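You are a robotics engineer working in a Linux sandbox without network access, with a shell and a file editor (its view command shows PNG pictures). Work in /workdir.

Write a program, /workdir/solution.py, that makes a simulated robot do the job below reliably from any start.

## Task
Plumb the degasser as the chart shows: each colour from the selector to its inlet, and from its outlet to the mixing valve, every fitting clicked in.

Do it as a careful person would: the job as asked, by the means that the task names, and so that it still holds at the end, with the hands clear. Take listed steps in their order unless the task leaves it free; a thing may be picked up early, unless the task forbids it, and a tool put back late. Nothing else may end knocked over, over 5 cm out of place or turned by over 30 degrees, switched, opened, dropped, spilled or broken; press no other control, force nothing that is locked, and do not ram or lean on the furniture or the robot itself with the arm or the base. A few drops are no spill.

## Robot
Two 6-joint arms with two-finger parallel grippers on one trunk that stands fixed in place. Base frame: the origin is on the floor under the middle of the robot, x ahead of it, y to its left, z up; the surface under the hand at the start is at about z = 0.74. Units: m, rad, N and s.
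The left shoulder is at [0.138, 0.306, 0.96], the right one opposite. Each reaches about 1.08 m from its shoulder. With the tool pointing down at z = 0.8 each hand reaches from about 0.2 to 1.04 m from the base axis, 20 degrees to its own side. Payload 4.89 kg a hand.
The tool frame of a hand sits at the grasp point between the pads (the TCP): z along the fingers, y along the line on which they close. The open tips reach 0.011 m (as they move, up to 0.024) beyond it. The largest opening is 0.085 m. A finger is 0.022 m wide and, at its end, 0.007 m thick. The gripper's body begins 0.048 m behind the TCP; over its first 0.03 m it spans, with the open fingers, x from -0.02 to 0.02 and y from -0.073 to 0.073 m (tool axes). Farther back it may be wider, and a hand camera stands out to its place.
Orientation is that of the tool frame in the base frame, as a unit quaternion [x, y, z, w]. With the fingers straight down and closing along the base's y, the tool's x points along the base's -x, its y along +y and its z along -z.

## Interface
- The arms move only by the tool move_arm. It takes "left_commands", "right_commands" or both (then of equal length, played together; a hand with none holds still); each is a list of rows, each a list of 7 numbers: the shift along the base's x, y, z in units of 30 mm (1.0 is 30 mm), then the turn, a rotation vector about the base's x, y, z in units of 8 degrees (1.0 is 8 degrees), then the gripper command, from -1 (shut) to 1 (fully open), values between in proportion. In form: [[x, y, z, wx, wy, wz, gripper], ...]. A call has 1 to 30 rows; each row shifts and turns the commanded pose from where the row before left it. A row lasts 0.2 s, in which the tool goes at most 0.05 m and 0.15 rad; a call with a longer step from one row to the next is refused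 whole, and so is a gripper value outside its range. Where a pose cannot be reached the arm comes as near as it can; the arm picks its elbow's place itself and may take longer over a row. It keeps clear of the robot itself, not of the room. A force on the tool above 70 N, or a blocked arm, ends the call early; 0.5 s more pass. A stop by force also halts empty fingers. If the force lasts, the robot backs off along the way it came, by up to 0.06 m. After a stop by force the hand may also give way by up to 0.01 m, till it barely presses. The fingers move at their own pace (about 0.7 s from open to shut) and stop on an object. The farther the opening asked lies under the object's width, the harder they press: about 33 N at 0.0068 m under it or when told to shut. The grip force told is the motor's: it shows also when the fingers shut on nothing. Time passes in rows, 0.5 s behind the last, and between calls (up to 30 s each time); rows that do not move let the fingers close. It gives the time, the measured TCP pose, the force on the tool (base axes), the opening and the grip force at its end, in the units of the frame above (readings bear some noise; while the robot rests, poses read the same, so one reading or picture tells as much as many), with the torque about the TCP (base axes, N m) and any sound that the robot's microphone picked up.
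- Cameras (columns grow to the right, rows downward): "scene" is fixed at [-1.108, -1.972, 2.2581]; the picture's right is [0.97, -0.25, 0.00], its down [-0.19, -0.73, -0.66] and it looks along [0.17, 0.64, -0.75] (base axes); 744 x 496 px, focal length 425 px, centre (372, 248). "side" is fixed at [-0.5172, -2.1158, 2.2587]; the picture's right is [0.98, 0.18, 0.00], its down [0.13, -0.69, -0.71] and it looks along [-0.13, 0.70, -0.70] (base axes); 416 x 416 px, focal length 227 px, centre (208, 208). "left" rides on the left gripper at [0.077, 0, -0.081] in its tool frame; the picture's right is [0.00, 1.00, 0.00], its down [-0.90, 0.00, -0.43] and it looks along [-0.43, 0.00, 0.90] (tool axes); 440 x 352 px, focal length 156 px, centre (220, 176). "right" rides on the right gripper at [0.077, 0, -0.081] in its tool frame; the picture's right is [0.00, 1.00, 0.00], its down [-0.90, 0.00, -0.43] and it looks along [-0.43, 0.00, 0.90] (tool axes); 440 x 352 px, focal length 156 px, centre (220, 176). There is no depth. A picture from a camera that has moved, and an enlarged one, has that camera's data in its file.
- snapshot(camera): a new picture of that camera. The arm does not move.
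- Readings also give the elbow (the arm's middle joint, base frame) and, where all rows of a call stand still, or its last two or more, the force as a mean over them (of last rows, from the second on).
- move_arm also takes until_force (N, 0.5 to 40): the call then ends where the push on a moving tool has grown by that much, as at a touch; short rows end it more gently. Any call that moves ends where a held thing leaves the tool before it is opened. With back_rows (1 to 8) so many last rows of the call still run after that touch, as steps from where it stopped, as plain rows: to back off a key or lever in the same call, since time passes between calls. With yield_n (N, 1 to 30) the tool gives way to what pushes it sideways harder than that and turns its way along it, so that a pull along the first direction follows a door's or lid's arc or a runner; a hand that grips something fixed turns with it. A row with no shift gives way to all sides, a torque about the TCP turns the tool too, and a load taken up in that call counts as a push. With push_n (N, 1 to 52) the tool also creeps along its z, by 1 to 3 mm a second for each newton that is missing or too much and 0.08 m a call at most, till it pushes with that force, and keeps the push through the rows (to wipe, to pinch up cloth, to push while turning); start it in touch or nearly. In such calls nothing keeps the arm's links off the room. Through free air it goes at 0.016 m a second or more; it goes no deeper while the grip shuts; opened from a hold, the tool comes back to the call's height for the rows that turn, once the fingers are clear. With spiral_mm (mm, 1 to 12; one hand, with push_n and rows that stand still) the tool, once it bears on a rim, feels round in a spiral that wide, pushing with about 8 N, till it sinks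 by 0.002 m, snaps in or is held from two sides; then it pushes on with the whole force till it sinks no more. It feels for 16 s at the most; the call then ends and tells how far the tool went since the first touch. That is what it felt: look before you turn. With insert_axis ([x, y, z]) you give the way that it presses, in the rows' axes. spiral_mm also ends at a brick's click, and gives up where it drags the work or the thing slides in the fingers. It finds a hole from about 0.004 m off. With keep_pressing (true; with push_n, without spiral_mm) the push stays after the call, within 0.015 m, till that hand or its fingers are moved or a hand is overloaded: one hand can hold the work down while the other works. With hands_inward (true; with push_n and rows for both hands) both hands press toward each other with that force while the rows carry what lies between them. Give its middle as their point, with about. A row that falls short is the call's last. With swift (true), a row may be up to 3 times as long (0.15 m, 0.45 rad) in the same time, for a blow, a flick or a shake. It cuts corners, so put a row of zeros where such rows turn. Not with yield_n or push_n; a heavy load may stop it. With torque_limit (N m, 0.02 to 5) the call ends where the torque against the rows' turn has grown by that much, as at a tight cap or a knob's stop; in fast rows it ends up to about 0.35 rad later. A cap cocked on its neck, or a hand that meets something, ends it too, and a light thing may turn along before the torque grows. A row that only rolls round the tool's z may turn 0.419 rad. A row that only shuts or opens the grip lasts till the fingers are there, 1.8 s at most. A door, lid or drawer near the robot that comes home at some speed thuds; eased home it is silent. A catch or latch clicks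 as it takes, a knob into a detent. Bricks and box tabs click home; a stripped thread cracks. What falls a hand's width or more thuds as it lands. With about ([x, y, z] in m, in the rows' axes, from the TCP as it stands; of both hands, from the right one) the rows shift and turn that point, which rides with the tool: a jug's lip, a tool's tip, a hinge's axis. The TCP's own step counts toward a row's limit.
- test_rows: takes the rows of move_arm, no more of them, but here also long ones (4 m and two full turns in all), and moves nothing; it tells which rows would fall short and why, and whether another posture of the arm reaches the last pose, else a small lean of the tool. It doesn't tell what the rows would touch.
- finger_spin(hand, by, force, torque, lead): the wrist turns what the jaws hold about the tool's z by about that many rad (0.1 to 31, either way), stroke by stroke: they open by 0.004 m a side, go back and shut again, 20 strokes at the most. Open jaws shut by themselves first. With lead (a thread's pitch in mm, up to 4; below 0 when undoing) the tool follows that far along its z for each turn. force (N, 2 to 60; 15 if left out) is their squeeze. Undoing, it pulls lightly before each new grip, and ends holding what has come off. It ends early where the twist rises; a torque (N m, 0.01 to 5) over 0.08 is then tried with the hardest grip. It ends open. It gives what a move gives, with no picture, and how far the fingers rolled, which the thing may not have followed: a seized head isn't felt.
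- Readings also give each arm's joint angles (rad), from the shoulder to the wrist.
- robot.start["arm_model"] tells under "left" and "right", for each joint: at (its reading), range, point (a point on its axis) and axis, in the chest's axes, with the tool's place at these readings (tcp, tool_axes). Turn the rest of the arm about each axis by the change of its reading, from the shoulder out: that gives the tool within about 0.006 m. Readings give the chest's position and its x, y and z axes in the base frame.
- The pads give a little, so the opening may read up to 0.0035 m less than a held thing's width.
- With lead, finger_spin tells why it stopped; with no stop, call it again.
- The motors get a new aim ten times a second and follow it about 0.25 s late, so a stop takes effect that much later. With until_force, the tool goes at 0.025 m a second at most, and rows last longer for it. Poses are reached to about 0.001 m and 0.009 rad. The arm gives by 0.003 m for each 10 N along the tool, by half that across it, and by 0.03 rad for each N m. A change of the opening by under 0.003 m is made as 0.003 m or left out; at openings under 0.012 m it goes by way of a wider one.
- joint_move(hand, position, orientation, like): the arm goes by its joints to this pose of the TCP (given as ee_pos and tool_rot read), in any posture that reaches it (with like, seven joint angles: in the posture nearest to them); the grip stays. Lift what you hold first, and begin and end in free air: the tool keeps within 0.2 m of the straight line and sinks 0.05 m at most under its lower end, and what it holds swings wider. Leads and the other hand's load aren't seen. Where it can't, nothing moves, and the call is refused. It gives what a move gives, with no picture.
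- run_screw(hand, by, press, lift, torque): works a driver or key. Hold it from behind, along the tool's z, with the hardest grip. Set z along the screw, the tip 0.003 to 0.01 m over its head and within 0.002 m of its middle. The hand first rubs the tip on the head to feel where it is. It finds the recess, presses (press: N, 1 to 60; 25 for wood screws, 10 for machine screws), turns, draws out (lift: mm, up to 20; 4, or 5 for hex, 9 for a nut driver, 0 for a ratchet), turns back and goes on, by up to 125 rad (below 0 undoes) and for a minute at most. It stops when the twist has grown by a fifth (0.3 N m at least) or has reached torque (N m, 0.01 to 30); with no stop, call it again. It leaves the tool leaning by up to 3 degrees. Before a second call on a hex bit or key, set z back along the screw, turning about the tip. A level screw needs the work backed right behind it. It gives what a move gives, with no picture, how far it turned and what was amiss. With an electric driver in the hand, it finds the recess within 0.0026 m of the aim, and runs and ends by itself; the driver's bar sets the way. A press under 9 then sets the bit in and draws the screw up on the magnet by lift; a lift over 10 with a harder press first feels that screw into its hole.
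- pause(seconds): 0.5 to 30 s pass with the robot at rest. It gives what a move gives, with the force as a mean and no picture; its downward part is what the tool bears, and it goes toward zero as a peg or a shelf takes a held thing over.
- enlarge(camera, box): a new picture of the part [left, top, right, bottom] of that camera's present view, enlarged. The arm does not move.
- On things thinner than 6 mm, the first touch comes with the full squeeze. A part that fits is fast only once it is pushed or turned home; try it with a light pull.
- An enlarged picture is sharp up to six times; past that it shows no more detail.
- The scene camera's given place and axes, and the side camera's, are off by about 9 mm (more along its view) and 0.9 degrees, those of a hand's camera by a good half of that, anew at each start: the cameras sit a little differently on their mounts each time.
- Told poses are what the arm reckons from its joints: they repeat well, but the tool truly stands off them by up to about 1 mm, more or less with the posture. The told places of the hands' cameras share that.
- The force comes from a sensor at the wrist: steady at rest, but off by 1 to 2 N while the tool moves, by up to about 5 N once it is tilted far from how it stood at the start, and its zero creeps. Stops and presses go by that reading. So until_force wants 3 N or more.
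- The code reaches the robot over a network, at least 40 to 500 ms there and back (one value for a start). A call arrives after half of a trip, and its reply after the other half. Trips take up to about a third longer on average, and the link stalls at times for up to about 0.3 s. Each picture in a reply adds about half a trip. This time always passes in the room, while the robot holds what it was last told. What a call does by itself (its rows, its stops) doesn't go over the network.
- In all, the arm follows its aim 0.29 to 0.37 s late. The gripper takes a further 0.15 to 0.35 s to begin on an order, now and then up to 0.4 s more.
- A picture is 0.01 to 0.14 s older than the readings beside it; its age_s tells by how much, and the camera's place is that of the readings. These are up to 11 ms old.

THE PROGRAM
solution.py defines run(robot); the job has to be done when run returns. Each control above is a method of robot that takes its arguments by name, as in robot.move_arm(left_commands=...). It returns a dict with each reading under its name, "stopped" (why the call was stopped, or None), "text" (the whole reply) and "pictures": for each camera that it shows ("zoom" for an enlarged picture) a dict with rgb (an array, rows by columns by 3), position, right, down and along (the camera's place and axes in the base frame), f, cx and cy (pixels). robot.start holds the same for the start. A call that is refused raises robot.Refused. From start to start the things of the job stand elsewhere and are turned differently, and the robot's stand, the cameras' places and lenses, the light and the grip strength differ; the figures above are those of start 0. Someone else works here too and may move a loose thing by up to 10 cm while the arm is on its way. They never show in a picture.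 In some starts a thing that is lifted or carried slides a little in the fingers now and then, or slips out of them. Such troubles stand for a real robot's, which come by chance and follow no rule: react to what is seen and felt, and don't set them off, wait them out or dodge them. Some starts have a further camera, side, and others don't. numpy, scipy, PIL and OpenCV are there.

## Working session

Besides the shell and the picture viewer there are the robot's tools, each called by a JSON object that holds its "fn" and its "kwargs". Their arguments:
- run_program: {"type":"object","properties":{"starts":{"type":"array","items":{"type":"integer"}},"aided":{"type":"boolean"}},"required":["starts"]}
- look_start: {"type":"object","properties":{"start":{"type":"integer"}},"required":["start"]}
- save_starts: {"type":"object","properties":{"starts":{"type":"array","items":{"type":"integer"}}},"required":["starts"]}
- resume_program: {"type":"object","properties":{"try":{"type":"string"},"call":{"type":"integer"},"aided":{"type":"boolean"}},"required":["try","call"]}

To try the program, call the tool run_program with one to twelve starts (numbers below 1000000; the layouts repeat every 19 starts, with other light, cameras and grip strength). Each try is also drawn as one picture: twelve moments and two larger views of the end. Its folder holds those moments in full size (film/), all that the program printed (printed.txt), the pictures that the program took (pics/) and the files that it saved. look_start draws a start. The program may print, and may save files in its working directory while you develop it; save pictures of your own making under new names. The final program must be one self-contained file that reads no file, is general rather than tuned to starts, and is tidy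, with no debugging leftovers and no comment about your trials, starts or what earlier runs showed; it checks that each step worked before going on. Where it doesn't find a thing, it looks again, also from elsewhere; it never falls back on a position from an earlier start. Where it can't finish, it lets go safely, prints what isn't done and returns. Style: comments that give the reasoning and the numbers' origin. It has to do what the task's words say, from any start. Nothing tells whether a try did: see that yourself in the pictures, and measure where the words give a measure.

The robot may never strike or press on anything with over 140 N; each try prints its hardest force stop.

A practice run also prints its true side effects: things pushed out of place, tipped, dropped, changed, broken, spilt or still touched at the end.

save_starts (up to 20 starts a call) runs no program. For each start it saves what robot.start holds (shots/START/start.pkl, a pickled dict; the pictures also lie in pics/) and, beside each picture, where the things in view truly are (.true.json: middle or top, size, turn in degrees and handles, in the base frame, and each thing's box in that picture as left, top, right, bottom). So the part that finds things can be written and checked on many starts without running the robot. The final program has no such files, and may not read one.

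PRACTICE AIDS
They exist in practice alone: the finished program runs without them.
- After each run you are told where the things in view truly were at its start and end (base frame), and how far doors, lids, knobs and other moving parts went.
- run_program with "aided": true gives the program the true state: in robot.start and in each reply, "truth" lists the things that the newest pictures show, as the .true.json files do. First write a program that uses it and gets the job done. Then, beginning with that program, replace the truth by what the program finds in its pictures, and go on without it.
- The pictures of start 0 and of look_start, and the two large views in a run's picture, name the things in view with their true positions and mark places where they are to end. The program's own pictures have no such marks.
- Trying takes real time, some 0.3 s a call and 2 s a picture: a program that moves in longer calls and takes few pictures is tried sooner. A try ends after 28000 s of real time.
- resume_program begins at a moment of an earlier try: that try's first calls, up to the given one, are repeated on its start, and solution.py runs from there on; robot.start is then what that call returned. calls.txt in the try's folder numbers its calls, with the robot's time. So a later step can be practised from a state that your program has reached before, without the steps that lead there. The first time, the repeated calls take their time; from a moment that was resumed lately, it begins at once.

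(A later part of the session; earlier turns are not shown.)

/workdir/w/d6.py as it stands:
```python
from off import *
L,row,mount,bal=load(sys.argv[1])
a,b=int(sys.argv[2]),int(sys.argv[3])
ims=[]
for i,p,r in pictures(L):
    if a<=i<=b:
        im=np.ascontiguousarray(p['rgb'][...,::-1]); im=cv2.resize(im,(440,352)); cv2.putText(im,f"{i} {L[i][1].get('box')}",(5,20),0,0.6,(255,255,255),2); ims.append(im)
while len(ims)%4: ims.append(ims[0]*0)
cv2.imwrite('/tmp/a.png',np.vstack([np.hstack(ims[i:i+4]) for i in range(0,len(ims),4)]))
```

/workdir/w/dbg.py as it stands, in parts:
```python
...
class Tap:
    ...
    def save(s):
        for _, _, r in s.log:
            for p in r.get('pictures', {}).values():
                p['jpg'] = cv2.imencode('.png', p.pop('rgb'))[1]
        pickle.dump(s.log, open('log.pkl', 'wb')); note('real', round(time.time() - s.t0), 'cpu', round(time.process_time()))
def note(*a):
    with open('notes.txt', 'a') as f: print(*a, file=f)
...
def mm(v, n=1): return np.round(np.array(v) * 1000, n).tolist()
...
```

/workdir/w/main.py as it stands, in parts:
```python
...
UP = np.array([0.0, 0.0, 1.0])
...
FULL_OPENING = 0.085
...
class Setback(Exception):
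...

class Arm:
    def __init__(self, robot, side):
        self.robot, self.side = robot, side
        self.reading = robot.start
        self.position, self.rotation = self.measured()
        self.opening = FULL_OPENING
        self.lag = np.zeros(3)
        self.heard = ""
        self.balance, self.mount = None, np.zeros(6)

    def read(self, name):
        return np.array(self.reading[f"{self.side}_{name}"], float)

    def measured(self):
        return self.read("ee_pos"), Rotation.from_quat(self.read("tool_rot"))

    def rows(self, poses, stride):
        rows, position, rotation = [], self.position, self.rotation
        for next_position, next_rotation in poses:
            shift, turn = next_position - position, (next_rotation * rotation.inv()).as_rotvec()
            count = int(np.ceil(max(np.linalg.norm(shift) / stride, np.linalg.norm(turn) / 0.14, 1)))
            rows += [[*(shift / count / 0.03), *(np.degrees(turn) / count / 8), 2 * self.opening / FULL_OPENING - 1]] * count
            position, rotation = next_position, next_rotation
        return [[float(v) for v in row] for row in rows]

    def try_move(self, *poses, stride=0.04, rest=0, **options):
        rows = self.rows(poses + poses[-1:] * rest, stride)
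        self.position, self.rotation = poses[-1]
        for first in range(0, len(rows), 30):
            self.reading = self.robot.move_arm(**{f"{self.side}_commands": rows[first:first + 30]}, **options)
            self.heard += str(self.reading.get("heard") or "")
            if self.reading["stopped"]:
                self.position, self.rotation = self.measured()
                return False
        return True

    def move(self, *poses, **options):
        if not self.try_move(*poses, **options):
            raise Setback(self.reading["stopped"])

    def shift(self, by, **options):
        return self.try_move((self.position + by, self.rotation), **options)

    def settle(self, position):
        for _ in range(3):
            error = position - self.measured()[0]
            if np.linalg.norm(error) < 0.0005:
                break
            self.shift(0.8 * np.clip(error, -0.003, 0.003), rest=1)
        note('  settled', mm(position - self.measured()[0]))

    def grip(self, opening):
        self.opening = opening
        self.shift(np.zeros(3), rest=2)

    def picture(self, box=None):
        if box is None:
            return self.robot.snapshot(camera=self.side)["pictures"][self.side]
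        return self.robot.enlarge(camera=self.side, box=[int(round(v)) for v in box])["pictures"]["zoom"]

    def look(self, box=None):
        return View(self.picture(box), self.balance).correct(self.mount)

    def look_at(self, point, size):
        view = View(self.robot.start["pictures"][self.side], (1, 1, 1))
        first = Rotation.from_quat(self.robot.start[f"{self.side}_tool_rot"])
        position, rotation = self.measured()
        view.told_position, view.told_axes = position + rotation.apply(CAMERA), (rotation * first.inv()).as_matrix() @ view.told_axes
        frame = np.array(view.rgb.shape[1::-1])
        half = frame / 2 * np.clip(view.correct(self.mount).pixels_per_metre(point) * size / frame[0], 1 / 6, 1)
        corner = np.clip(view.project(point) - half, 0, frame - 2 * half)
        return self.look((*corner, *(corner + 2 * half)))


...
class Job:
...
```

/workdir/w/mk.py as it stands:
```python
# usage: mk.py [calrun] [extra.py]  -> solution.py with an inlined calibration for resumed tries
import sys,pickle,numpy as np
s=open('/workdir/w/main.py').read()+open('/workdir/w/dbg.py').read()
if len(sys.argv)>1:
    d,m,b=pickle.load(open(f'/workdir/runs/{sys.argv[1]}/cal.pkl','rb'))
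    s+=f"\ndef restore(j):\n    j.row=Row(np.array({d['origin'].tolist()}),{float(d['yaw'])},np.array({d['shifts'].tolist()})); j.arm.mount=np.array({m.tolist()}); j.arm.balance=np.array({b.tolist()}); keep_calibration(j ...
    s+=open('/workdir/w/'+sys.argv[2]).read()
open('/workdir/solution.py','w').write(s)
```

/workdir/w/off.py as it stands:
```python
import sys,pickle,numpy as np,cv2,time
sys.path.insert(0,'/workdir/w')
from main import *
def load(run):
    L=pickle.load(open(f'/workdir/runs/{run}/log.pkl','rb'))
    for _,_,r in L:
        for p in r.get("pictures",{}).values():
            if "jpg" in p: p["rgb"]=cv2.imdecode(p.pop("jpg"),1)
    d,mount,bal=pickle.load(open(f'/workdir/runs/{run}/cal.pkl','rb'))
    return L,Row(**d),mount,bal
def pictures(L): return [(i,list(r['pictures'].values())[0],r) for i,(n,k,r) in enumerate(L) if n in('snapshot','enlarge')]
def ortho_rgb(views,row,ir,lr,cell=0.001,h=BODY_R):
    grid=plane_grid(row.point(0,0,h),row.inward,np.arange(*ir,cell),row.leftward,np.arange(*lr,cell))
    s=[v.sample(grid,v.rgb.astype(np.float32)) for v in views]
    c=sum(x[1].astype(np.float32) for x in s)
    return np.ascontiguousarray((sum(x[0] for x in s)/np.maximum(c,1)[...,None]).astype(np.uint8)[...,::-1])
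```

View /tmp/a.png

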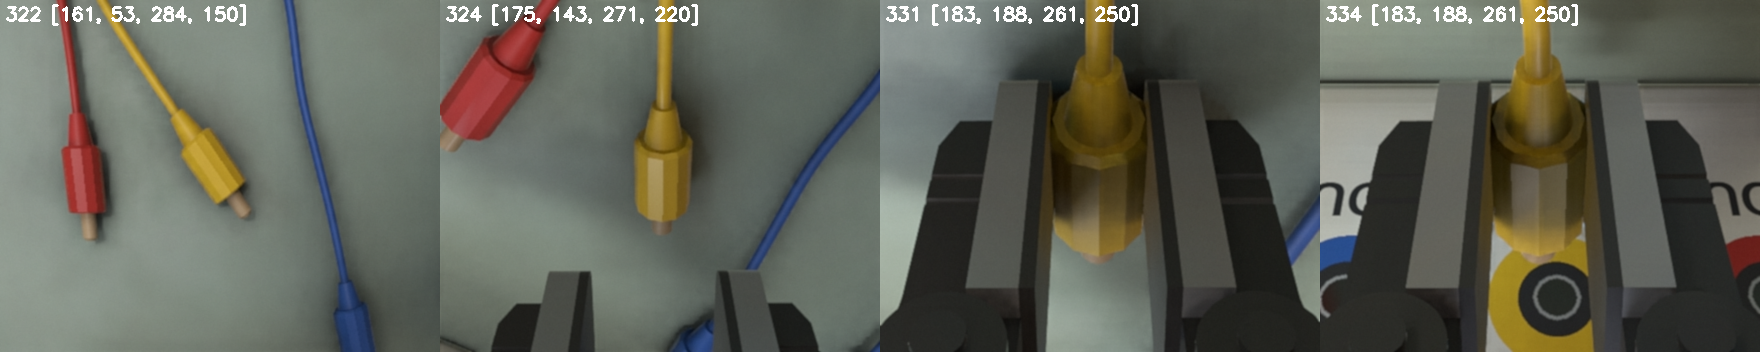

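```bash
cd /workdir/w && cat > d8.py <<'E'
from off import *
L=pickle.load(open(f'/workdir/runs/{sys.argv[1]}/log.pkl','rb'))
a,b=map(int,sys.argv[2:4])
pos=np.array(L[0][2]['left_ee_pos']); R=Rotation.from_quat(L[0][2]['left_tool_rot'])
for i,(n,k,r) in enumerate(L):
    if n!='move_arm' or 'left_commands' not in k: continue
    rows=np.array(k['left_commands']); s=rows[:,:3].sum(0)*0.03; pos=pos+s
    for row in rows: R=Rotation.from_rotvec(np.radians(8*row[3:6]))*R
    m=np.array(r['left_ee_pos']); Rm=Rotation.from_quat(r['left_tool_rot'])
    if a<=i<b: print(i,len(rows),k.get('until_force'),'step',np.round(s*1000,1),'err',np.round((m-pos)*1000,1),'rot',np.round(np.degrees((Rm*R.inv()).as_rotvec()),2),'STOP' if r['stopped'] else '')
    if r['stopped']: pos,R=m,Rm
print(L[341][2]['text'])
E
python3 d8.py 012_start17 300 362
```

```text
300 6 None step [-14.    2.5  52.9] err [-0.  -1.9  1. ] rot [ 0.1  -0.23  0.3 ] 
301 3 None step [-20.9   3.7  79.4] err [ 0.3 -1.9  1.1] rot [ 0.1  -0.23  0.3 ] 
302 5 None step [ -4.1 -25.4 179. ] err [ 0.1 -2.2  1.4] rot [-0.   -0.11  0.23] 
305 9 None step [ 175.  185. -180.] err [ 0.5 -2.2  0.7] rot [-0.    0.    0.23] 
307 6 None step [-89.9  -4.1 -70. ] err [ 0.1 -2.4  1. ] rot [ 0.28 -0.05  0.18] 
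309 11 5 step [  6.6   1.7 -48. ] err [ 0.8 -2.4  1. ] rot [ 0.27 -0.05  0.2 ] 
310 2 None step [-0.6  1.9 -0.8] err [ 0.6 -2.2  1. ] rot [ 0.27 -0.05  0.2 ] 
311 6 4 step [  1.6   0.4 -12. ] err [ 1.3 -2.3  1.2] rot [ 0.27 -0.05  0.2 ] 
312 3 None step [0. 0. 0.] err [ 1.3 -2.3  1.3] rot [ 0.27 -0.05  0.2 ] 
313 13 5 step [-46.2 -20.3   9.3] err [ 0.4 -1.7  1.4] rot [ 0.22 -0.18  0.33] 
314 3 4 step [ 0.  0. -7.] err [ 0.5 -1.6  1.2] rot [ 0.22 -0.18  0.33] 
315 3 None step [0. 0. 0.] err [ 0.5 -1.6  1.2] rot [ 0.22 -0.18  0.33] 
316 6 None step [-7.  -1.9 51.8] err [ 0.4 -1.8  1.4] rot [ 0.22 -0.18  0.33] 
317 2 None step [-10.5  -2.8  77.7] err [ 0.3 -1.1  0.6] rot [ 0.24 -0.3   0.35] 
318 7 None step [ -28.9 -160.   179. ] err [ 0.3 -1.6  1.2] rot [ 0.23 -0.34  0.34] 
321 9 None step [ 127.  217. -180.] err [ 0.6 -1.7  1. ] rot [-0.   -0.11  0.34] 
323 9 None step [-99.4 -18.5 -72.2] err [ 0.7 -2.2  1.2] rot [-0.07  0.03  0.33] 
325 11 5 step [ 10.1   7.8 -48. ] err [ 0.5 -2.4  1.6] rot [-0.07  0.03  0.38] 
326 2 None step [-0.4  1.9 -1.3] err [ 0.1 -1.8  1.8] rot [-0.07  0.03  0.38] 
327 2 None step [ 0.2 -0.  -0.5] err [ 1.1 -1.9  1. ] rot [-0.07  0.03  0.38] 
328 2 None step [-0.8  0.   0.6] err [ 0.5 -2.1  1.4] rot [-0.07  0.03  0.38] 
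329 6 4 step [  2.5   2.  -12. ] err [ 0.5 -2.2  1. ] rot [-0.07  0.03  0.38] 
330 3 None step [0. 0. 0.] err [ 0.4 -2.2  0.9] rot [-0.07  0.03  0.38] 
332 30 5 step [62.4 15.6 56.3] err [ 0.6 -2.8  1.1] rot [ 0.05 -0.06  0.47] 
333 4 5 step [  2.4  -0.  -14.4] err [ 0.8 -3.3  1.3] rot [ 0.05 -0.06  0.47] 
335 4 None step [14. -0.  0.] err [ 1.  -3.1  1.2] rot [ 0.05 -0.06  0.47] 
336 2 None step [-0.8  2.4 -1. ] err [ 1.3 -3.   1.1] rot [ 0.05 -0.06  0.47] 
337 2 None step [-0.4  0.5 -0.1] err [ 0.7 -3.4  1.2] rot [ 0.05 -0.06  0.47] 
338 2 None step [ 0.3  0.4 -0.2] err [ 0.6 -2.7  1.5] rot [ 0.05 -0.06  0.47] 
339 3 None step [0. 0. 0.] err [ 0.6 -2.7  1.5] rot [ 0.05 -0.06  0.47] 
340 1 None step [0. 0. 0.] err [ 0.6 -2.7  1.5] rot [ 0.05 -0.06  0.47] 
341 9 7 step [ 9.5 -0.   0. ] err [-4.2 -3.3  1. ] rot [ 0.05 -0.06  0.47] STOP
342 2 None step [-5.3  3.3 -1. ] err [0.3 0.4 0.1] rot [0. 0. 0.] 
343 1 None step [0. 0. 2.] err [0.3 0.2 0.1] rot [0. 0. 0.] 
344 9 7 step [ 9.5 -0.   0. ] err [-4.5  0.5 -0.3] rot [-0.    0.13 -0.  ] STOP
345 2 None step [-5.  -0.5  0.3] err [0.4 0.4 0.7] rot [ 0.   -0.13  0.  ] 
346 2 None step [ 0.  0. -4.] err [0.2 0.4 0.9] rot [ 0.   -0.13  0.  ] 
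347 9 7 step [ 9.5 -0.   0. ] err [-4.5 -0.  -0. ] rot [-0.    0.23  0.  ] STOP
348 2 None step [-5.  0.  0.] err [ 0.4 -0.2  0.4] rot [ 0.   -0.47 -0.  ] 
349 1 None step [0. 2. 2.] err [ 0.5 -0.2  0.4] rot [ 0.   -0.47 -0.  ] 
350 9 7 step [ 9.5 -0.   0. ] err [-4.4 -0.1 -0.1] rot [-0.01 -0.    0.11] STOP
351 2 None step [-5.1  0.1  0.1] err [0.6 0.6 0.5] rot [ 0.02 -0.11 -0.11] 
352 2 None step [-0. -4.  0.] err [0.  0.5 0.5] rot [ 0.01  0.   -0.11] 
353 9 7 step [ 9.5 -0.   0. ] err [-4.  -0.8  0.1] rot [-0.28 -0.36 -0.5 ] STOP
354 2 None step [-5.5  0.8 -0.1] err [0.3 0.8 0.5] rot [0.1  0.   0.13] 
355 2 None step [0. 2. 4.] err [0.3 1.1 0.3] rot [0.1  0.   0.13] 
356 9 7 step [ 9.5 -0.   0. ] err [-4.5  1.2  0.2] rot [0.1  0.   0.13] STOP
357 2 None step [-5.  -1.2 -0.2] err [ 0.4 -0.3  0.3] rot [0. 0. 0.] 
358 3 12 step [-4.6  0.   0. ] err [ 0.8  0.3 -0.1] rot [0. 0. 0.] 
359 3 None step [-20.    0.   20.9] err [0.5 0.2 0.1] rot [0. 0. 0.] 
360 13 5 step [-53.6 -16.6   0. ] err [0.3 0.1 0.6] rot [0.17 0.18 0.13] 
361 14 4 step [  0.    0.  -63.7] err [ 0.  -0.3  0.3] rot [0.17 0.18 0.13] 
clock: 690.3
left_ee_pos: [0.593, 0.2958, 0.8075]
left_tool_rot: [-0.004, 0.991, 0.001, 0.131]
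left_ft_force: [-0.7, 0.2, -1.1]
left_ft_torque: [-0.09, -0.07, -0.02]
left_grip_width: 0.014
left_grip_force: 32.8
left_joint angles: [-0.019, 0.407, 0.0, 2.189, 2.857, 1.569, -0.012]
left_elbow: [0.228, 0.416, 1.3499]
right_ee_pos: [0.4001, -0.5994, 1.1006]
right_tool_rot: [0.0, 1.0, 0.0, 0.0]
right_ft_force: [-0.4, -0.4, -0.4]
right_ft_torque: [0.05, -0.06, -0.02]
right_grip_width: 0.0851
right_grip_force: 0.2
right_joint angles: [-0.841, -0.314, 0.0, 1.939, 1.625, 1.571, -0.841]
right_elbow: [-0.022, -0.318, 1.3639]
left joints allow a turn about the tool's z of: [2.967, -2.967]
chest position: [0.0001, 0.0001, 0.9599]
chest axes: [[1.0, 0.0, 0.0], [0.0, 1.0, 0.0], [0.0, 0.0, 1.0]]
stopped in row 6 (left hand): the force on the tool changed by as much as was asked; the commanded pose now lies on the row's line, as far along as the tool got
```

```bash
cd /workdir/w && grep -n "def insert" -A48 main_v1.py | cut -c1-160; grep -h -A12 "^== " ../runs/010_start17/notes.txt | head -60 | cut -c1-150; python3 - <<'E'
import pickle,collections,re
c=collections.Counter()
for s in (0,9):
    L=pickle.load(open(f'/workdir/runs/012_start{s}/log.pkl','rb'))
    for n,k,r in L:
        if r.get('stopped'): c[re.sub(r'\d+','N',r['stopped'])]+=1
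for k,v in c.items(): print(v,k)
E
```

```text
540:    def insert(self, port):
541-        arm, row = self.arm, self.row
542-        seat = self.seat(port).centre
543-
544-        def pose(short, rise=0.0):
545-            return hold_pose(seat - short * row.inward + rise * UP, row.yaw)
546-        arm.move(pose(0.06, 0.045), stride=0.025)
547-        arm.move(pose(0.06, 0.025), rest=1)
548-        if arm.read("grip_width") < 0.011:
549-            note('lost')
550-            arm.grip(0.028)
551-            arm.move(pose(0.08, 0.12))
552-            return False
553-        self.in_hand()
554-        arm.move(pose(0.016, 0.02), pose(0.014), stride=0.015, rest=1)
555-        arm.move(pose(0.003), stride=0.002, until_force=9, rest=1)
556-
557-        def depth():
558-            return (arm.measured()[0] - pose(0.010)[0]) @ row.inward
559-        note('probe', mm(depth()), arm.read('ft_force'), arm.reading['stopped'], arm.reading.get('heard'))
560-        clicked = False
561-        if depth() > 0.0025:
562-            for short in (-0.001, -0.003, -0.005, -0.007):
563-                arm.move(pose(short), stride=0.001, rest=2)
564-                note('push', mm(short), mm(depth()), arm.read('mean force'), arm.reading.get('heard'), mm(arm.read('grip_width')))
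565-                if "snap" in str(arm.reading.get("heard")):
566-                    clicked = True
567-                    break
568-        if clicked:
569-            arm.move((arm.measured()[0], arm.rotation), stride=0.002, rest=2)
570-            note('eased', mm(depth()), arm.read('mean force'))
571-            arm.grip(0.024)
572-            arm.move((arm.position + 0.03 * UP - 0.008 * row.inward, arm.rotation), pose(0.03, 0.09), stride=0.02)
573-            return True
574-        arm.move(pose(0.02), stride=0.005)
575-        self.in_hand()
576-        arm.move(pose(0.06, 0.025), pose(0.09, 0.025), pose(0.09, -0.039), stride=0.02)
577-        arm.grip(0.028)
578-        arm.move(pose(0.09, 0.08))
579-        return False
580-
581-    def plug(self, port, mate):
582-        for attempt in range(4):
583-            note('== port', port, 'attempt', attempt, 'call', len(self.arm.robot.log))
584-            fitting = self.choose(self.survey(), port, mate)
585-            if fitting is not None and self.pick(fitting) and self.insert(port):
586-                self.seated.add(port)
587-                self.tubes[fitting.colour][0][0] = self.seat(port)
588-                return
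== port 0 attempt 0 call 16
loose [([-92.0, 166.0], 30, np.float32(0.86)), ([-63.0, 121.0], 35, np.float32(0.86)), ([-59.0, -285.0], -20, np.float32(0.83)), ([-43.0, -234.0], -20
pairing [[100, 100], [100, 100], [33, 34]] [[3565, 4115], [4295, 5177], [32, 33]]
lying [-94.1, 164.9, 7.0] 29.4 -0.8 0.91 ([-95.5, 165.0, 6.8], 30.0, 90)
grip 14.0 33.3 [-0.38  0.46  0.06]
hand [-0.3, -0.7, -0.1] -0.5 -0.2 0.83 true ([-1.6, 0.2, -0.3], 1, 90)
hand [-2.8, -0.7, 2.4] 0.2 -0.0 0.73 true ([-1.3, -0.4, -0.8], 0, 90)
probe 4.4 [-7.  -0.5  0.9] None None
push -1.0 5.9 [-13.4    0.39   2.29] None 14.0
push -3.0 6.8 [-16.7    1.08   2.73] None 14.0
push -5.0 10.8 [-13.42   0.4    2.45] snap 14.0
eased 10.6 [-1.55 -1.87 -0.22]
== port 3 attempt 0 call 39
loose [([-51.0, 121.0], 25, np.float32(0.87)), ([-60.0, -284.0], -20, np.float32(0.83)), ([-43.0, -234.0], -20, np.float32(0.81))]
pairing [[49, 34], [120, 120], [120, 121]] [[23, 33], [6514, 5030], [4686, 4288]]
lying [-53.6, 119.8, 7.2] 24.0 -0.8 0.9 ([-54.5, 120.0, 6.8], 25.0, 90)
grip 14.0 33.3 [-0.09  0.17  0.  ]
hand [-0.4, -0.7, -0.5] -0.7 -0.1 0.83 true ([-1.3, 0.5, -0.7], 0, 90)
hand [-1.6, -1.0, 1.7] -0.9 1.8 0.67 true ([-1.4, -0.6, -0.7], 0, 90)
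probe 4.8 [-7.2 -0.7  0.2] None None
push -1.0 6.3 [-14.23   0.47   1.35] None 14.0
push -3.0 10.6 [-9.73  1.02 -0.26] snap 14.0
eased 10.5 [-1.78  0.3  -1.47]
== port 5 attempt 0 call 61
loose [([-93.0, -78.0], 5, np.float32(0.88)), ([-99.0, -24.0], 5, np.float32(0.84)), ([-98.0, 19.0], -15, np.float32(0.81)), ([-87.0, 68.0], -30, np.f
pairing [[100, 97], [100, 100], [37, 31]] [[175, 151], [84, 96], [29, 31]]
lying [-100.2, 19.4, 6.7] -18.1 -0.3 0.92 ([-101.5, 20.0, 6.8], -18.0, 90)
grip 14.0 32.4 [-0.26  0.59  0.02]
hand [-4.6, 0.4, 2.5] 0.8 -1.0 0.78 true ([-1.2, -0.2, -0.5], 0, 90)
hand [-3.9, -0.2, 8.5] -0.3 21.8 0.8 true ([-1.6, -0.2, -0.5], 0, 90)
probe 5.2 [-7.5 -1.1  0.7] None None
push -1.0 6.8 [-14.61   0.29   1.55] None 14.0
push -3.0 10.9 [-8.76  0.03 -0.44] snap 14.0
eased 10.9 [-4.6   0.27 -0.75]
== port 1 attempt 0 call 83
loose [([-93.0, -78.0], 5, np.float32(0.88)), ([-99.0, -24.0], 5, np.float32(0.85)), ([-83.0, 69.0], -25, np.float32(0.79))]
pairing [[120, 103], [75, 120], [48, 31]] [[119, 63], [35, 178], [26, 31]]
lying [-86.7, 70.7, 7.2] -25.5 -0.3 0.92 ([-87.5, 71.0, 6.8], -26.0, 90)
grip 14.0 32.6 [ 0.08  0.39 -0.25]
hand [-6.6, -0.0, 4.3] 1.4 -0.3 0.73 true ([-1.4, -0.7, -0.1], 1, 91)
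hand [-2.4, -0.4, 2.5] 0.5 1.7 0.72 true ([-1.3, 0.3, 0.1], 0, 91)
probe 5.1 [-1.3  0.9 -0.7] stopped in row 7 (left hand): the force on the tool changed by as much as was asked; the commanded pose now lies on the row
push -1.0 6.4 [-14.     0.74   2.37] None 14.0
push -3.0 10.8 [-8.76  1.01  0.43] snap 14.0
eased 10.7 [-2.99  1.1  -0.63]
== port 11 attempt 0 call 105
loose [([-57.0, 325.0], 20, np.float32(0.91)), ([-43.0, 272.0], 15, np.float32(0.89)), ([-68.0, -162.0], 5, np.float32(0.88)), ([-85.0, -116.0], 15, n
pairing [[100, 100], [100, 100], [37, 21]] [[6610, 6244], [6168, 8368], [30, 20]]
lying [-70.4, -161.9, 7.3] 6.5 -1.3 0.9 ([-47.4, -232.0, 6.8], -15.0, 90)
grip 14.0 33.2 [-0.13  0.63 -0.72]
hand [-0.2, -0.3, -0.6] 1.0 -0.2 0.83 true ([14.3, -72.6, -0.5], -21, 90)
hand [-2.1, 0.0, 1.9] 0.9 1.5 0.67 true ([5.1, -21.4, -66.3], -14, 90)
probe 5.3 [-7.3  1.  -0.4] None None
push -1.0 6.7 [-13.23   2.35   0.28] None 14.0
push -3.0 10.9 [-9.97  2.06 -0.6 ] snap 14.0
eased 10.9 [-3.83 -0.79 -1.56]
== port 8 attempt 0 call 127
loose [([-59.0, 324.0], 15, np.float32(0.89)), ([-82.0, -113.0], 10, np.float32(0.87)), ([-43.0, 273.0], 20, np.float32(0.87))]
pairing [[120, 121], [45, 22], [120, 121]] [[9007, 5785], [22, 19], [6731, 6435]]
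lying [-84.0, -113.2, 7.1] 10.3 -0.3 0.91 ([-96.5, -77.0, 6.8], 6.0, 90)
4 stopped in row N (left hand): the held thing left the tool; the commanded pose is now the measured one
31 stopped in row N (left hand): the force on the tool changed by as much as was asked; the commanded pose now lies on the row's line, as far along as the tool got
```

```bash
cd /workdir/w && python3 - <<'E'
s=open('main.py').read()
a=s.index("class Arm:"); b=s.index("    def picture(self, box=None):")
s=s[:a]+'''class Arm:
    def __init__(self, robot, side):
        self.robot, self.side = robot, side
        self.reading = robot.start
        self.opening = FULL_OPENING
        self.heard = ""
        self.balance, self.mount = None, np.zeros(6)

    def read(self, name):
        return np.array(self.reading[f"{self.side}_{name}"], float)

    @property
    def position(self):
        return self.read("ee_pos")

    @property
    def rotation(self):
        return Rotation.from_quat(self.read("tool_rot"))

    def rows(self, poses, stride):
        rows, position, rotation = [], self.position, self.rotation
        for next_position, next_rotation in poses:
            shift, turn = next_position - position, (next_rotation * rotation.inv()).as_rotvec()
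            count = int(np.ceil(max(np.linalg.norm(shift) / stride, np.linalg.norm(turn) / 0.14, 1)))
            rows += [[*(shift / count / 0.03), *(np.degrees(turn) / count / 8), 2 * self.opening / FULL_OPENING - 1]] * count
            position, rotation = next_position, next_rotation
        return [[float(v) for v in row] for row in rows]

    def try_move(self, *poses, stride=0.04, rest=0, **options):
        rows = self.rows(poses + poses[-1:] * rest, stride)
        for first in range(0, len(rows), 30):
            self.reading = self.robot.move_arm(**{f"{self.side}_commands": rows[first:first + 30]}, **options)
            self.heard += str(self.reading.get("heard") or "")
            if self.reading["stopped"]:
                return False
        return True

    def move(self, *poses, **options):
        if not self.try_move(*poses, **options):
            raise Setback(self.reading["stopped"])

    def shift(self, by, **options):
        return self.try_move((self.position + by, self.rotation), **options)

    def settle(self, position):
        for _ in range(4):
            error = position - self.position
            if np.linalg.norm(error) < 0.0005:
                break
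            self.shift(0.8 * np.clip(error, -0.004, 0.004), rest=1)
        note('  settled', mm(position - self.position))

    def grip(self, opening):
        self.opening = opening
        self.shift(np.zeros(3), rest=2)

'''+s[b:]
s=s.replace("        position, rotation = self.measured()\n        view.told_position","        position, rotation = self.position, self.rotation\n        view.told_position")
s=s.replace("arm.measured()[0]","arm.position").replace("arm.measured()","arm.position, arm.rotation")
open('main.py','w').write(s)
E
cat > e2.py <<'E'
def run(robot):
    robot=Tap(robot); j=Job(robot); restore(j); arm,row=j.arm,j.row; arm.opening=0
    try:
        seat=row.seat(5).centre
        base=arm.position+0.028*row.inward
        def T():
            t=min([t for t in arm.reading['truth'] if 'fitting' in t['name']],key=lambda t:np.linalg.norm(t['centre']-seat)); return mm(t['centre']-seat,0),t['yaw'],t['tilt']
        for left,up in [(0,0),(0.7,0),(-0.7,0),(0,0.7),(0,-0.7),(1.4,0),(-1.4,0),(2.1,0),(-2.1,0),(0,1.4),(0,-1.4),(2.8,0),(-2.8,0),(0,2.1),(0,-2.1),(0,2.8),(0,-2.8)]:
            p=base-0.013*row.inward+0.001*(left*row.leftward+up*UP)
            arm.move((p,arm.rotation),stride=0.004,rest=1); arm.settle(p); arm.shift(np.zeros(3),rest=2)
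            f0=arm.read('mean force'); note('at',left,up,T())
            for d in (0.004,0.0015,0.0015):
                arm.shift(d*row.inward,stride=0.001,rest=2)
                f=arm.read('mean force')-f0
                note('   ',mm(arm.position-base),f.round(1),T(),arm.heard)
                if f[0]<-11: break
            arm.shift(-0.007*row.inward,stride=0.002,rest=1)
    finally: robot.save()
E
python3 mk.py 012_start5 e2.py; python3 d8.py 012_start5 25 32 | head -8
```

```text
25 6 4 step [  3.2   0.1 -12. ] err [ 0.1 -1.  -0.5] rot [ 0.    0.05 -0.3 ] 
26 3 None step [0. 0. 0.] err [ 0.1 -1.  -0.5] rot [0.06 0.05 0.17] 
28 30 5 step [ 49.6 -16.4  40.5] err [-0.1 -0.8 -0.3] rot [0.11 0.07 0.06] 
30 15 5 step [-66.    5.3   0. ] err [-0.  -1.3  0.1] rot [0.11 0.07 0.06] 
31 10 4 step [  0.   0. -40.] err [ 0.3 -0.8  0.3] rot [0.11 0.07 0.06] 
clock: 685.9
left_ee_pos: [0.4589, 0.0934, 0.8103]
left_tool_rot: [0.22, 0.967, -0.029, 0.126]
```

{"fn": "resume_program", "kwargs": {"try": "012_start5", "call": 28, "aided": true}}

```text
start 5: the program ran to its end; ended at 303 s after 141 calls; force stops 0; side effects: dg fittingb is still touched; picture: runs/013_start5/film.png
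truly, at the start (base frame, m): red tube middle [0.365, 0.239, 0.743]; red fitting middle [0.49, 0.247, 0.747], turned 81.0 degrees; red fitting middle [0.482, 0.194, 0.747], turned 81.0 degrees; yellow tube middle [0.361, 0.128, 0.743]; yellow fitting middle [0.482, 0.159, 0.747], turned 92.0 degrees; yellow fitting middle [0.484, 0.105, 0.747], turned 92.0 degrees; blue tube middle [0.414, 0.41, 0.743]; blue fitting middle [0.537, 0.385, 0.747], turned 66.0 degrees; blue fitting middle [0.515, 0.335, 0.747], turned 66.0 degrees; red tube middle [0.37, -0.156, 0.743]; red fitting middle [0.495, -0.169, 0.747], turned 71.0 degrees; red fitting middle [0.478, -0.221, 0.747], turned 71.0 degrees; yellow tube middle [0.353, 0.031, 0.743]; yellow fitting middle [0.479, 0.059, 0.747], turned 96.0 degrees; yellow fitting middle [0.471, 0.004, 0.747], turned 90.0 degrees; blue tube middle [0.367, -0.05, 0.743]
truly, at the end (base frame, m): red tube middle [0.365, 0.239, 0.743]; red fitting middle [0.49, 0.247, 0.747], turned 81.0 degrees; red fitting middle [0.482, 0.194, 0.747], turned 81.0 degrees; yellow tube middle [0.407, 0.086, 0.751]; yellow fitting middle [0.484, 0.161, 0.747], turned 96.0 degrees; yellow fitting middle [0.548, 0.089, 0.785], turned 91.0 degrees; blue tube middle [0.414, 0.41, 0.743]; blue fitting middle [0.537, 0.385, 0.747], turned 66.0 degrees; blue fitting middle [0.515, 0.335, 0.747], turned 66.0 degrees; red tube middle [0.37, -0.156, 0.743]; red fitting middle [0.495, -0.169, 0.747], turned 71.0 degrees; red fitting middle [0.478, -0.221, 0.747], turned 71.0 degrees; yellow tube middle [0.353, 0.031, 0.743]; yellow fitting middle [0.479, 0.058, 0.747], turned 96.0 degrees; yellow fitting middle [0.471, 0.003, 0.747], turned 90.0 degrees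; blue tube middle [0.367, -0.05, 0.743]
```

```bash
cd /workdir/runs && grep -v settled 013_start5/notes.txt
```

```text
at 0 0 ([-13.0, -1.0, -1.0], 90.0, 90)
    [-9.5, 0.7, 0.0] [-1.7 -0.6  0.5] ([-9.0, -0.0, 0.0], 90.0, 91) 
    [-8.4, 0.4, 0.0] [-2.8 -0.1  0.2] ([-8.0, -0.0, 0.0], 90.0, 91) 
    [-7.4, 0.5, -0.1] [-4.8  0.9  0.4] ([-7.0, -0.0, 0.0], 90.0, 91) 
at 0.7 0 ([-12.0, -0.0, 0.0], 90.0, 91)
    [-8.8, 0.2, 0.2] [-1.5  0.1  0.4] ([-8.0, -0.0, 0.0], 90.0, 91) 
    [-8.2, 0.4, 0.1] [-3.  -0.5  0.3] ([-8.0, -0.0, 0.0], 90.0, 91) 
    [-7.6, 0.7, 0.0] [-4.5 -1.1  0.3] ([-7.0, -0.0, 0.0], 90.0, 91) 
at -0.7 0 ([-12.0, -1.0, 0.0], 90.0, 91)
    [-9.5, 0.0, -0.3] [-2.1  1.7  0.3] ([-9.0, -0.0, 0.0], 90.0, 91) 
    [-8.4, 0.3, -0.3] [-3.7  2.2  0.8] ([-8.0, -0.0, 0.0], 90.0, 91) 
    [-7.5, 0.2, 0.0] [-4.3  1.8 -0.7] ([-7.0, -0.0, 0.0], 90.0, 91) 
at 0 0.7 ([-13.0, -0.0, 1.0], 90.0, 91)
    [-9.4, 0.2, 0.2] [-1.1  0.4 -0.8] ([-9.0, -0.0, 0.0], 90.0, 89) 
    [-9.3, 0.1, 0.3] [-3.8  2.  -2. ] ([-9.0, -0.0, 0.0], 90.0, 89) 
    [-8.2, 0.2, 0.2] [-3.8  2.2 -0.3] ([-8.0, -0.0, 0.0], 90.0, 89) 
at 0 -0.7 ([-12.0, -1.0, 0.0], 90.0, 89)
    [-9.3, 0.1, -0.2] [-2.9  1.6  1. ] ([-9.0, -0.0, 0.0], 90.0, 90) 
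    [-8.2, 0.3, -0.2] [-3.6  1.9  0.7] ([-8.0, -0.0, 0.0], 90.0, 90) 
    [-7.5, 0.4, 0.2] [-4.7  1.8  0.6] ([-7.0, -0.0, 0.0], 90.0, 90) 
at 1.4 0 ([-12.0, 1.0, 0.0], 90.0, 90)
    [-9.1, 0.7, -0.2] [-1.6 -1.5  0.3] ([-9.0, -0.0, 0.0], 90.0, 90) 
    [-8.4, 0.6, -0.3] [-3.3 -1.7  0.3] ([-8.0, -0.0, 0.0], 90.0, 90) 
    [-7.3, 0.5, -0.1] [-4.5 -1.7  0.5] ([-7.0, -0.0, 0.0], 90.0, 90) 
at -1.4 0 ([-13.0, -2.0, 0.0], 90.0, 90)
    [-9.4, -2.0, -0.2] [ 0.  -0.4  0.1] ([-9.0, -2.0, 0.0], 90.0, 90) 
    [-8.9, -1.5, -0.2] [-2.1  0.4  0.1] ([-8.0, -2.0, 0.0], 90.0, 90) 
    [-8.4, -0.4, -0.4] [-6.5  4.6  0.6] ([-8.0, -1.0, 0.0], 91.0, 91) 
at 2.1 0 ([-12.0, 2.0, 1.0], 90.0, 91)
    [-8.8, 2.2, 0.3] [-0.1  0.2  0.3] ([-8.0, 2.0, 0.0], 90.0, 91) 
    [-8.1, 2.0, -0.1] [-2.2 -0.8  0.1] ([-8.0, 1.0, 0.0], 90.0, 91) 
    [-8.2, 1.0, -0.3] [-5.5 -4.1  0.5] ([-8.0, -0.0, 0.0], 90.0, 91) 
at -2.1 0 ([-13.0, -2.0, 0.0], 90.0, 91)
    [-9.0, -1.8, 0.1] [-0.4 -0.   0.1] ([-9.0, -2.0, 0.0], 90.0, 91) 
    [-8.6, -1.3, 0.0] [-2.7  0.6  0.2] ([-8.0, -2.0, 0.0], 90.0, 91) 
    [-8.3, -0.4, -0.5] [-6.5  4.3  0.6] ([-8.0, -1.0, 0.0], 91.0, 91) 
at 0 1.4 ([-14.0, -0.0, 1.0], 90.0, 91)
    [-9.9, -0.1, 1.1] [-0.1  0.4 -0.1] ([-9.0, -0.0, 1.0], 90.0, 91) 
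    [-8.6, 0.3, 0.8] [-1.  -0.1 -0.6] ([-8.0, -0.0, 1.0], 90.0, 88) 
    [-7.0, 0.2, 0.8] [-4.4  1.2 -2.3] ([-7.0, -0.0, 1.0], 90.0, 87) 
at 0 -1.4 ([-13.0, -1.0, -1.0], 90.0, 88)
    [-9.1, 0.7, -1.1] [-0.4  0.1 -0.1] ([-9.0, -0.0, -1.0], 90.0, 89) 
    [-8.8, 0.2, -0.5] [-4.3  1.8  2.3] ([-9.0, -0.0, 0.0], 90.0, 90) 
    [-8.3, 0.1, -0.4] [-6.6  2.5  3.3] ([-8.0, -0.0, 0.0], 90.0, 90) 
at 2.8 0 ([-13.0, 2.0, 1.0], 90.0, 90)
    [-9.2, 3.4, -0.7] [-0.1  0.1  0.3] ([-9.0, 3.0, -1.0], 90.0, 90) 
    [-8.1, 2.3, -0.7] [-0.9 -0.3  0.3] ([-8.0, 2.0, 0.0], 90.0, 90) 
    [-7.9, 0.9, -0.4] [-5.8 -4.3  1.5] ([-8.0, -0.0, 0.0], 90.0, 90) 
at -2.8 0 ([-13.0, -3.0, 0.0], 90.0, 90)
    [-8.9, -2.7, 0.0] [ 0.1 -0.4  0. ] ([-9.0, -3.0, 0.0], 90.0, 90) 
    [-8.8, -2.6, 0.0] [-2.5 -0.5  0.3] ([-9.0, -3.0, 0.0], 90.0, 90) 
    [-8.7, -2.7, 0.1] [-6.5  1.2  1.3] ([-9.0, -3.0, 0.0], 90.0, 90) 
at 0 2.1 ([-13.0, -1.0, 2.0], 90.0, 90)
    [-9.1, 0.4, 1.9] [-0.4  0.   0. ] ([-9.0, -0.0, 2.0], 90.0, 90) 
    [-8.4, -0.3, 1.7] [-1.8  0.4 -0.6] ([-8.0, -1.0, 2.0], 90.0, 90) 
    [-8.1, -0.1, 1.6] [-5.4 -0.7 -2. ] ([-8.0, -1.0, 2.0], 90.0, 90) 
at 0 -2.1 ([-13.0, -1.0, -2.0], 90.0, 90)
    [-9.4, -0.5, -1.7] [0.1 0.1 0.2] ([-9.0, -1.0, -1.0], 90.0, 90) 
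    [-8.7, 0.1, -0.8] [-3.5  1.   2.3] ([-9.0, -0.0, -1.0], 90.0, 91) 
    [-8.2, 0.1, -0.8] [-6.2  2.   3.4] ([-8.0, -0.0, -1.0], 90.0, 91) 
at 0 2.8 ([-13.0, -1.0, 3.0], 90.0, 91)
    [-9.0, -0.3, 2.8] [-0.3  0.2 -0.1] ([-9.0, -1.0, 3.0], 90.0, 91) 
    [-8.9, -0.2, 2.8] [-3.1 -0.2  0.2] ([-9.0, -1.0, 3.0], 90.0, 91) 
    [-7.9, 0.0, 1.4] [-5.9  0.8 -1.5] ([-8.0, -1.0, 1.0], 90.0, 91) 
at 0 -2.8 ([-13.0, -1.0, -3.0], 90.0, 91)
    [-8.9, -0.4, -2.8] [-0.2  0.1 -0. ] ([-9.0, -1.0, -3.0], 90.0, 91) 
    [-8.4, -0.2, -2.4] [-2.  -0.3  0.8] ([-8.0, -1.0, -2.0], 90.0, 91) 
    [-7.7, 0.2, -2.2] [-5.4 -0.8  1.6] ([-8.0, -1.0, -2.0], 90.0, 91) 
real 206 cpu 1
```

```bash
cd /workdir/w && python3 d6.py 012_start5 648 663; grep fill ../runs/012_start{0,9,17}/notes.txt | sort | uniq -c; grep -B3 "has been moved" ../runs/012_start17/notes.txt | head -12
```

```text
eased -0.2 [-1.2 -1.6 -1.2]
eased -0.3 [-0.6 -0.4 -0.8]
== port 10 call 685 seated [0, 1, 3, 6, 8, 11] 
SETBACK the fitting has been moved
== port 10 call 693 seated [0, 1, 3, 6, 8, 11] 
SETBACK the fitting has been moved
== port 10 call 701 seated [0, 1, 3, 6, 8, 11] 
SETBACK the fitting has been moved
== port 10 call 709 seated [0, 1, 3, 6, 8, 11] 
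SETBACK the fitting has been moved
--
SETBACK the fitting has slid in the fingers
```

View /tmp/a.png

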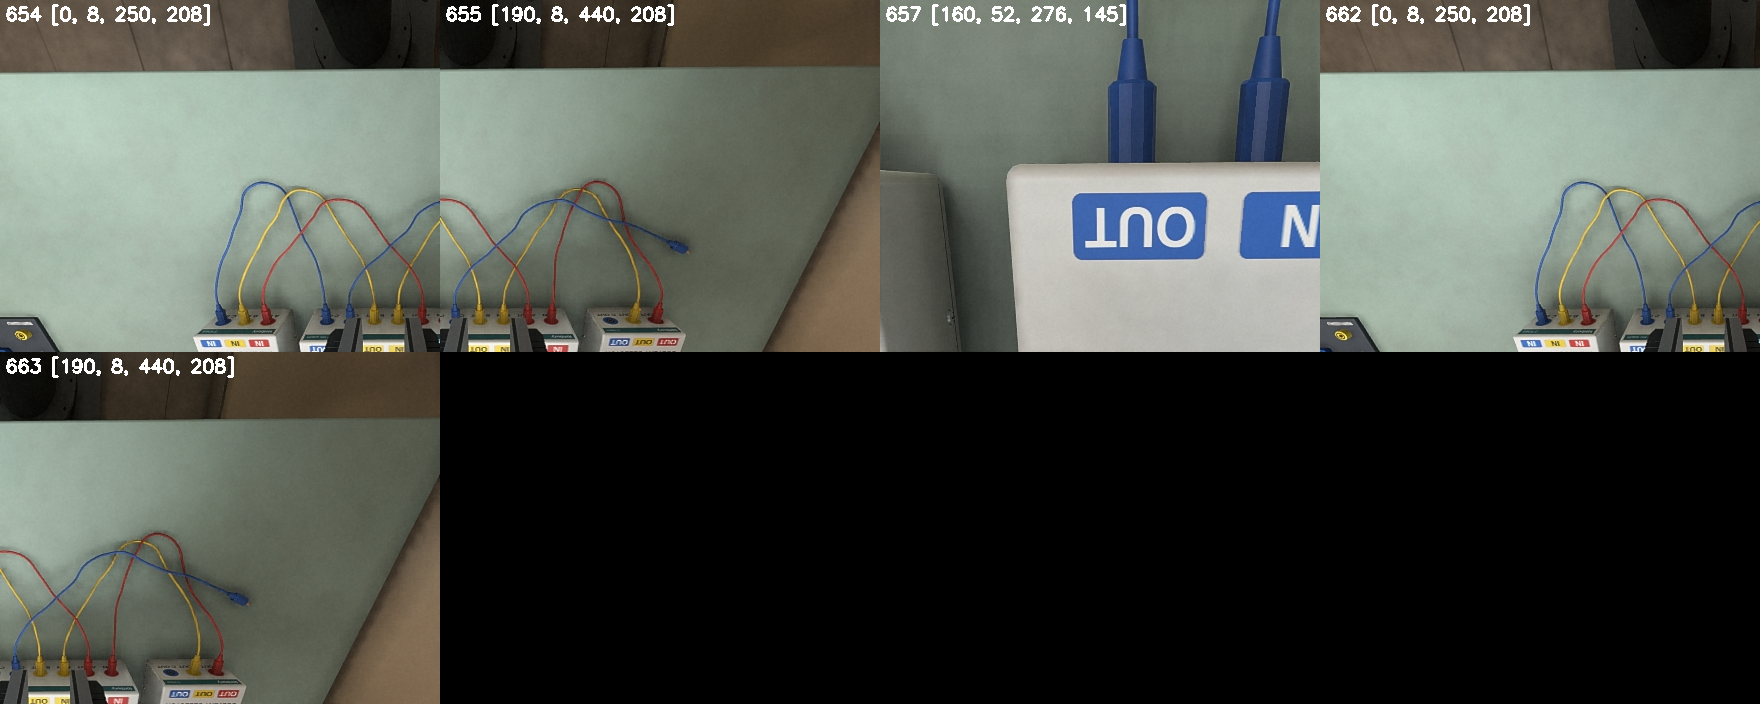

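```bash
cd /workdir/w && python3 d6.py 012_start17 683 695
```

```text
(no output)
```

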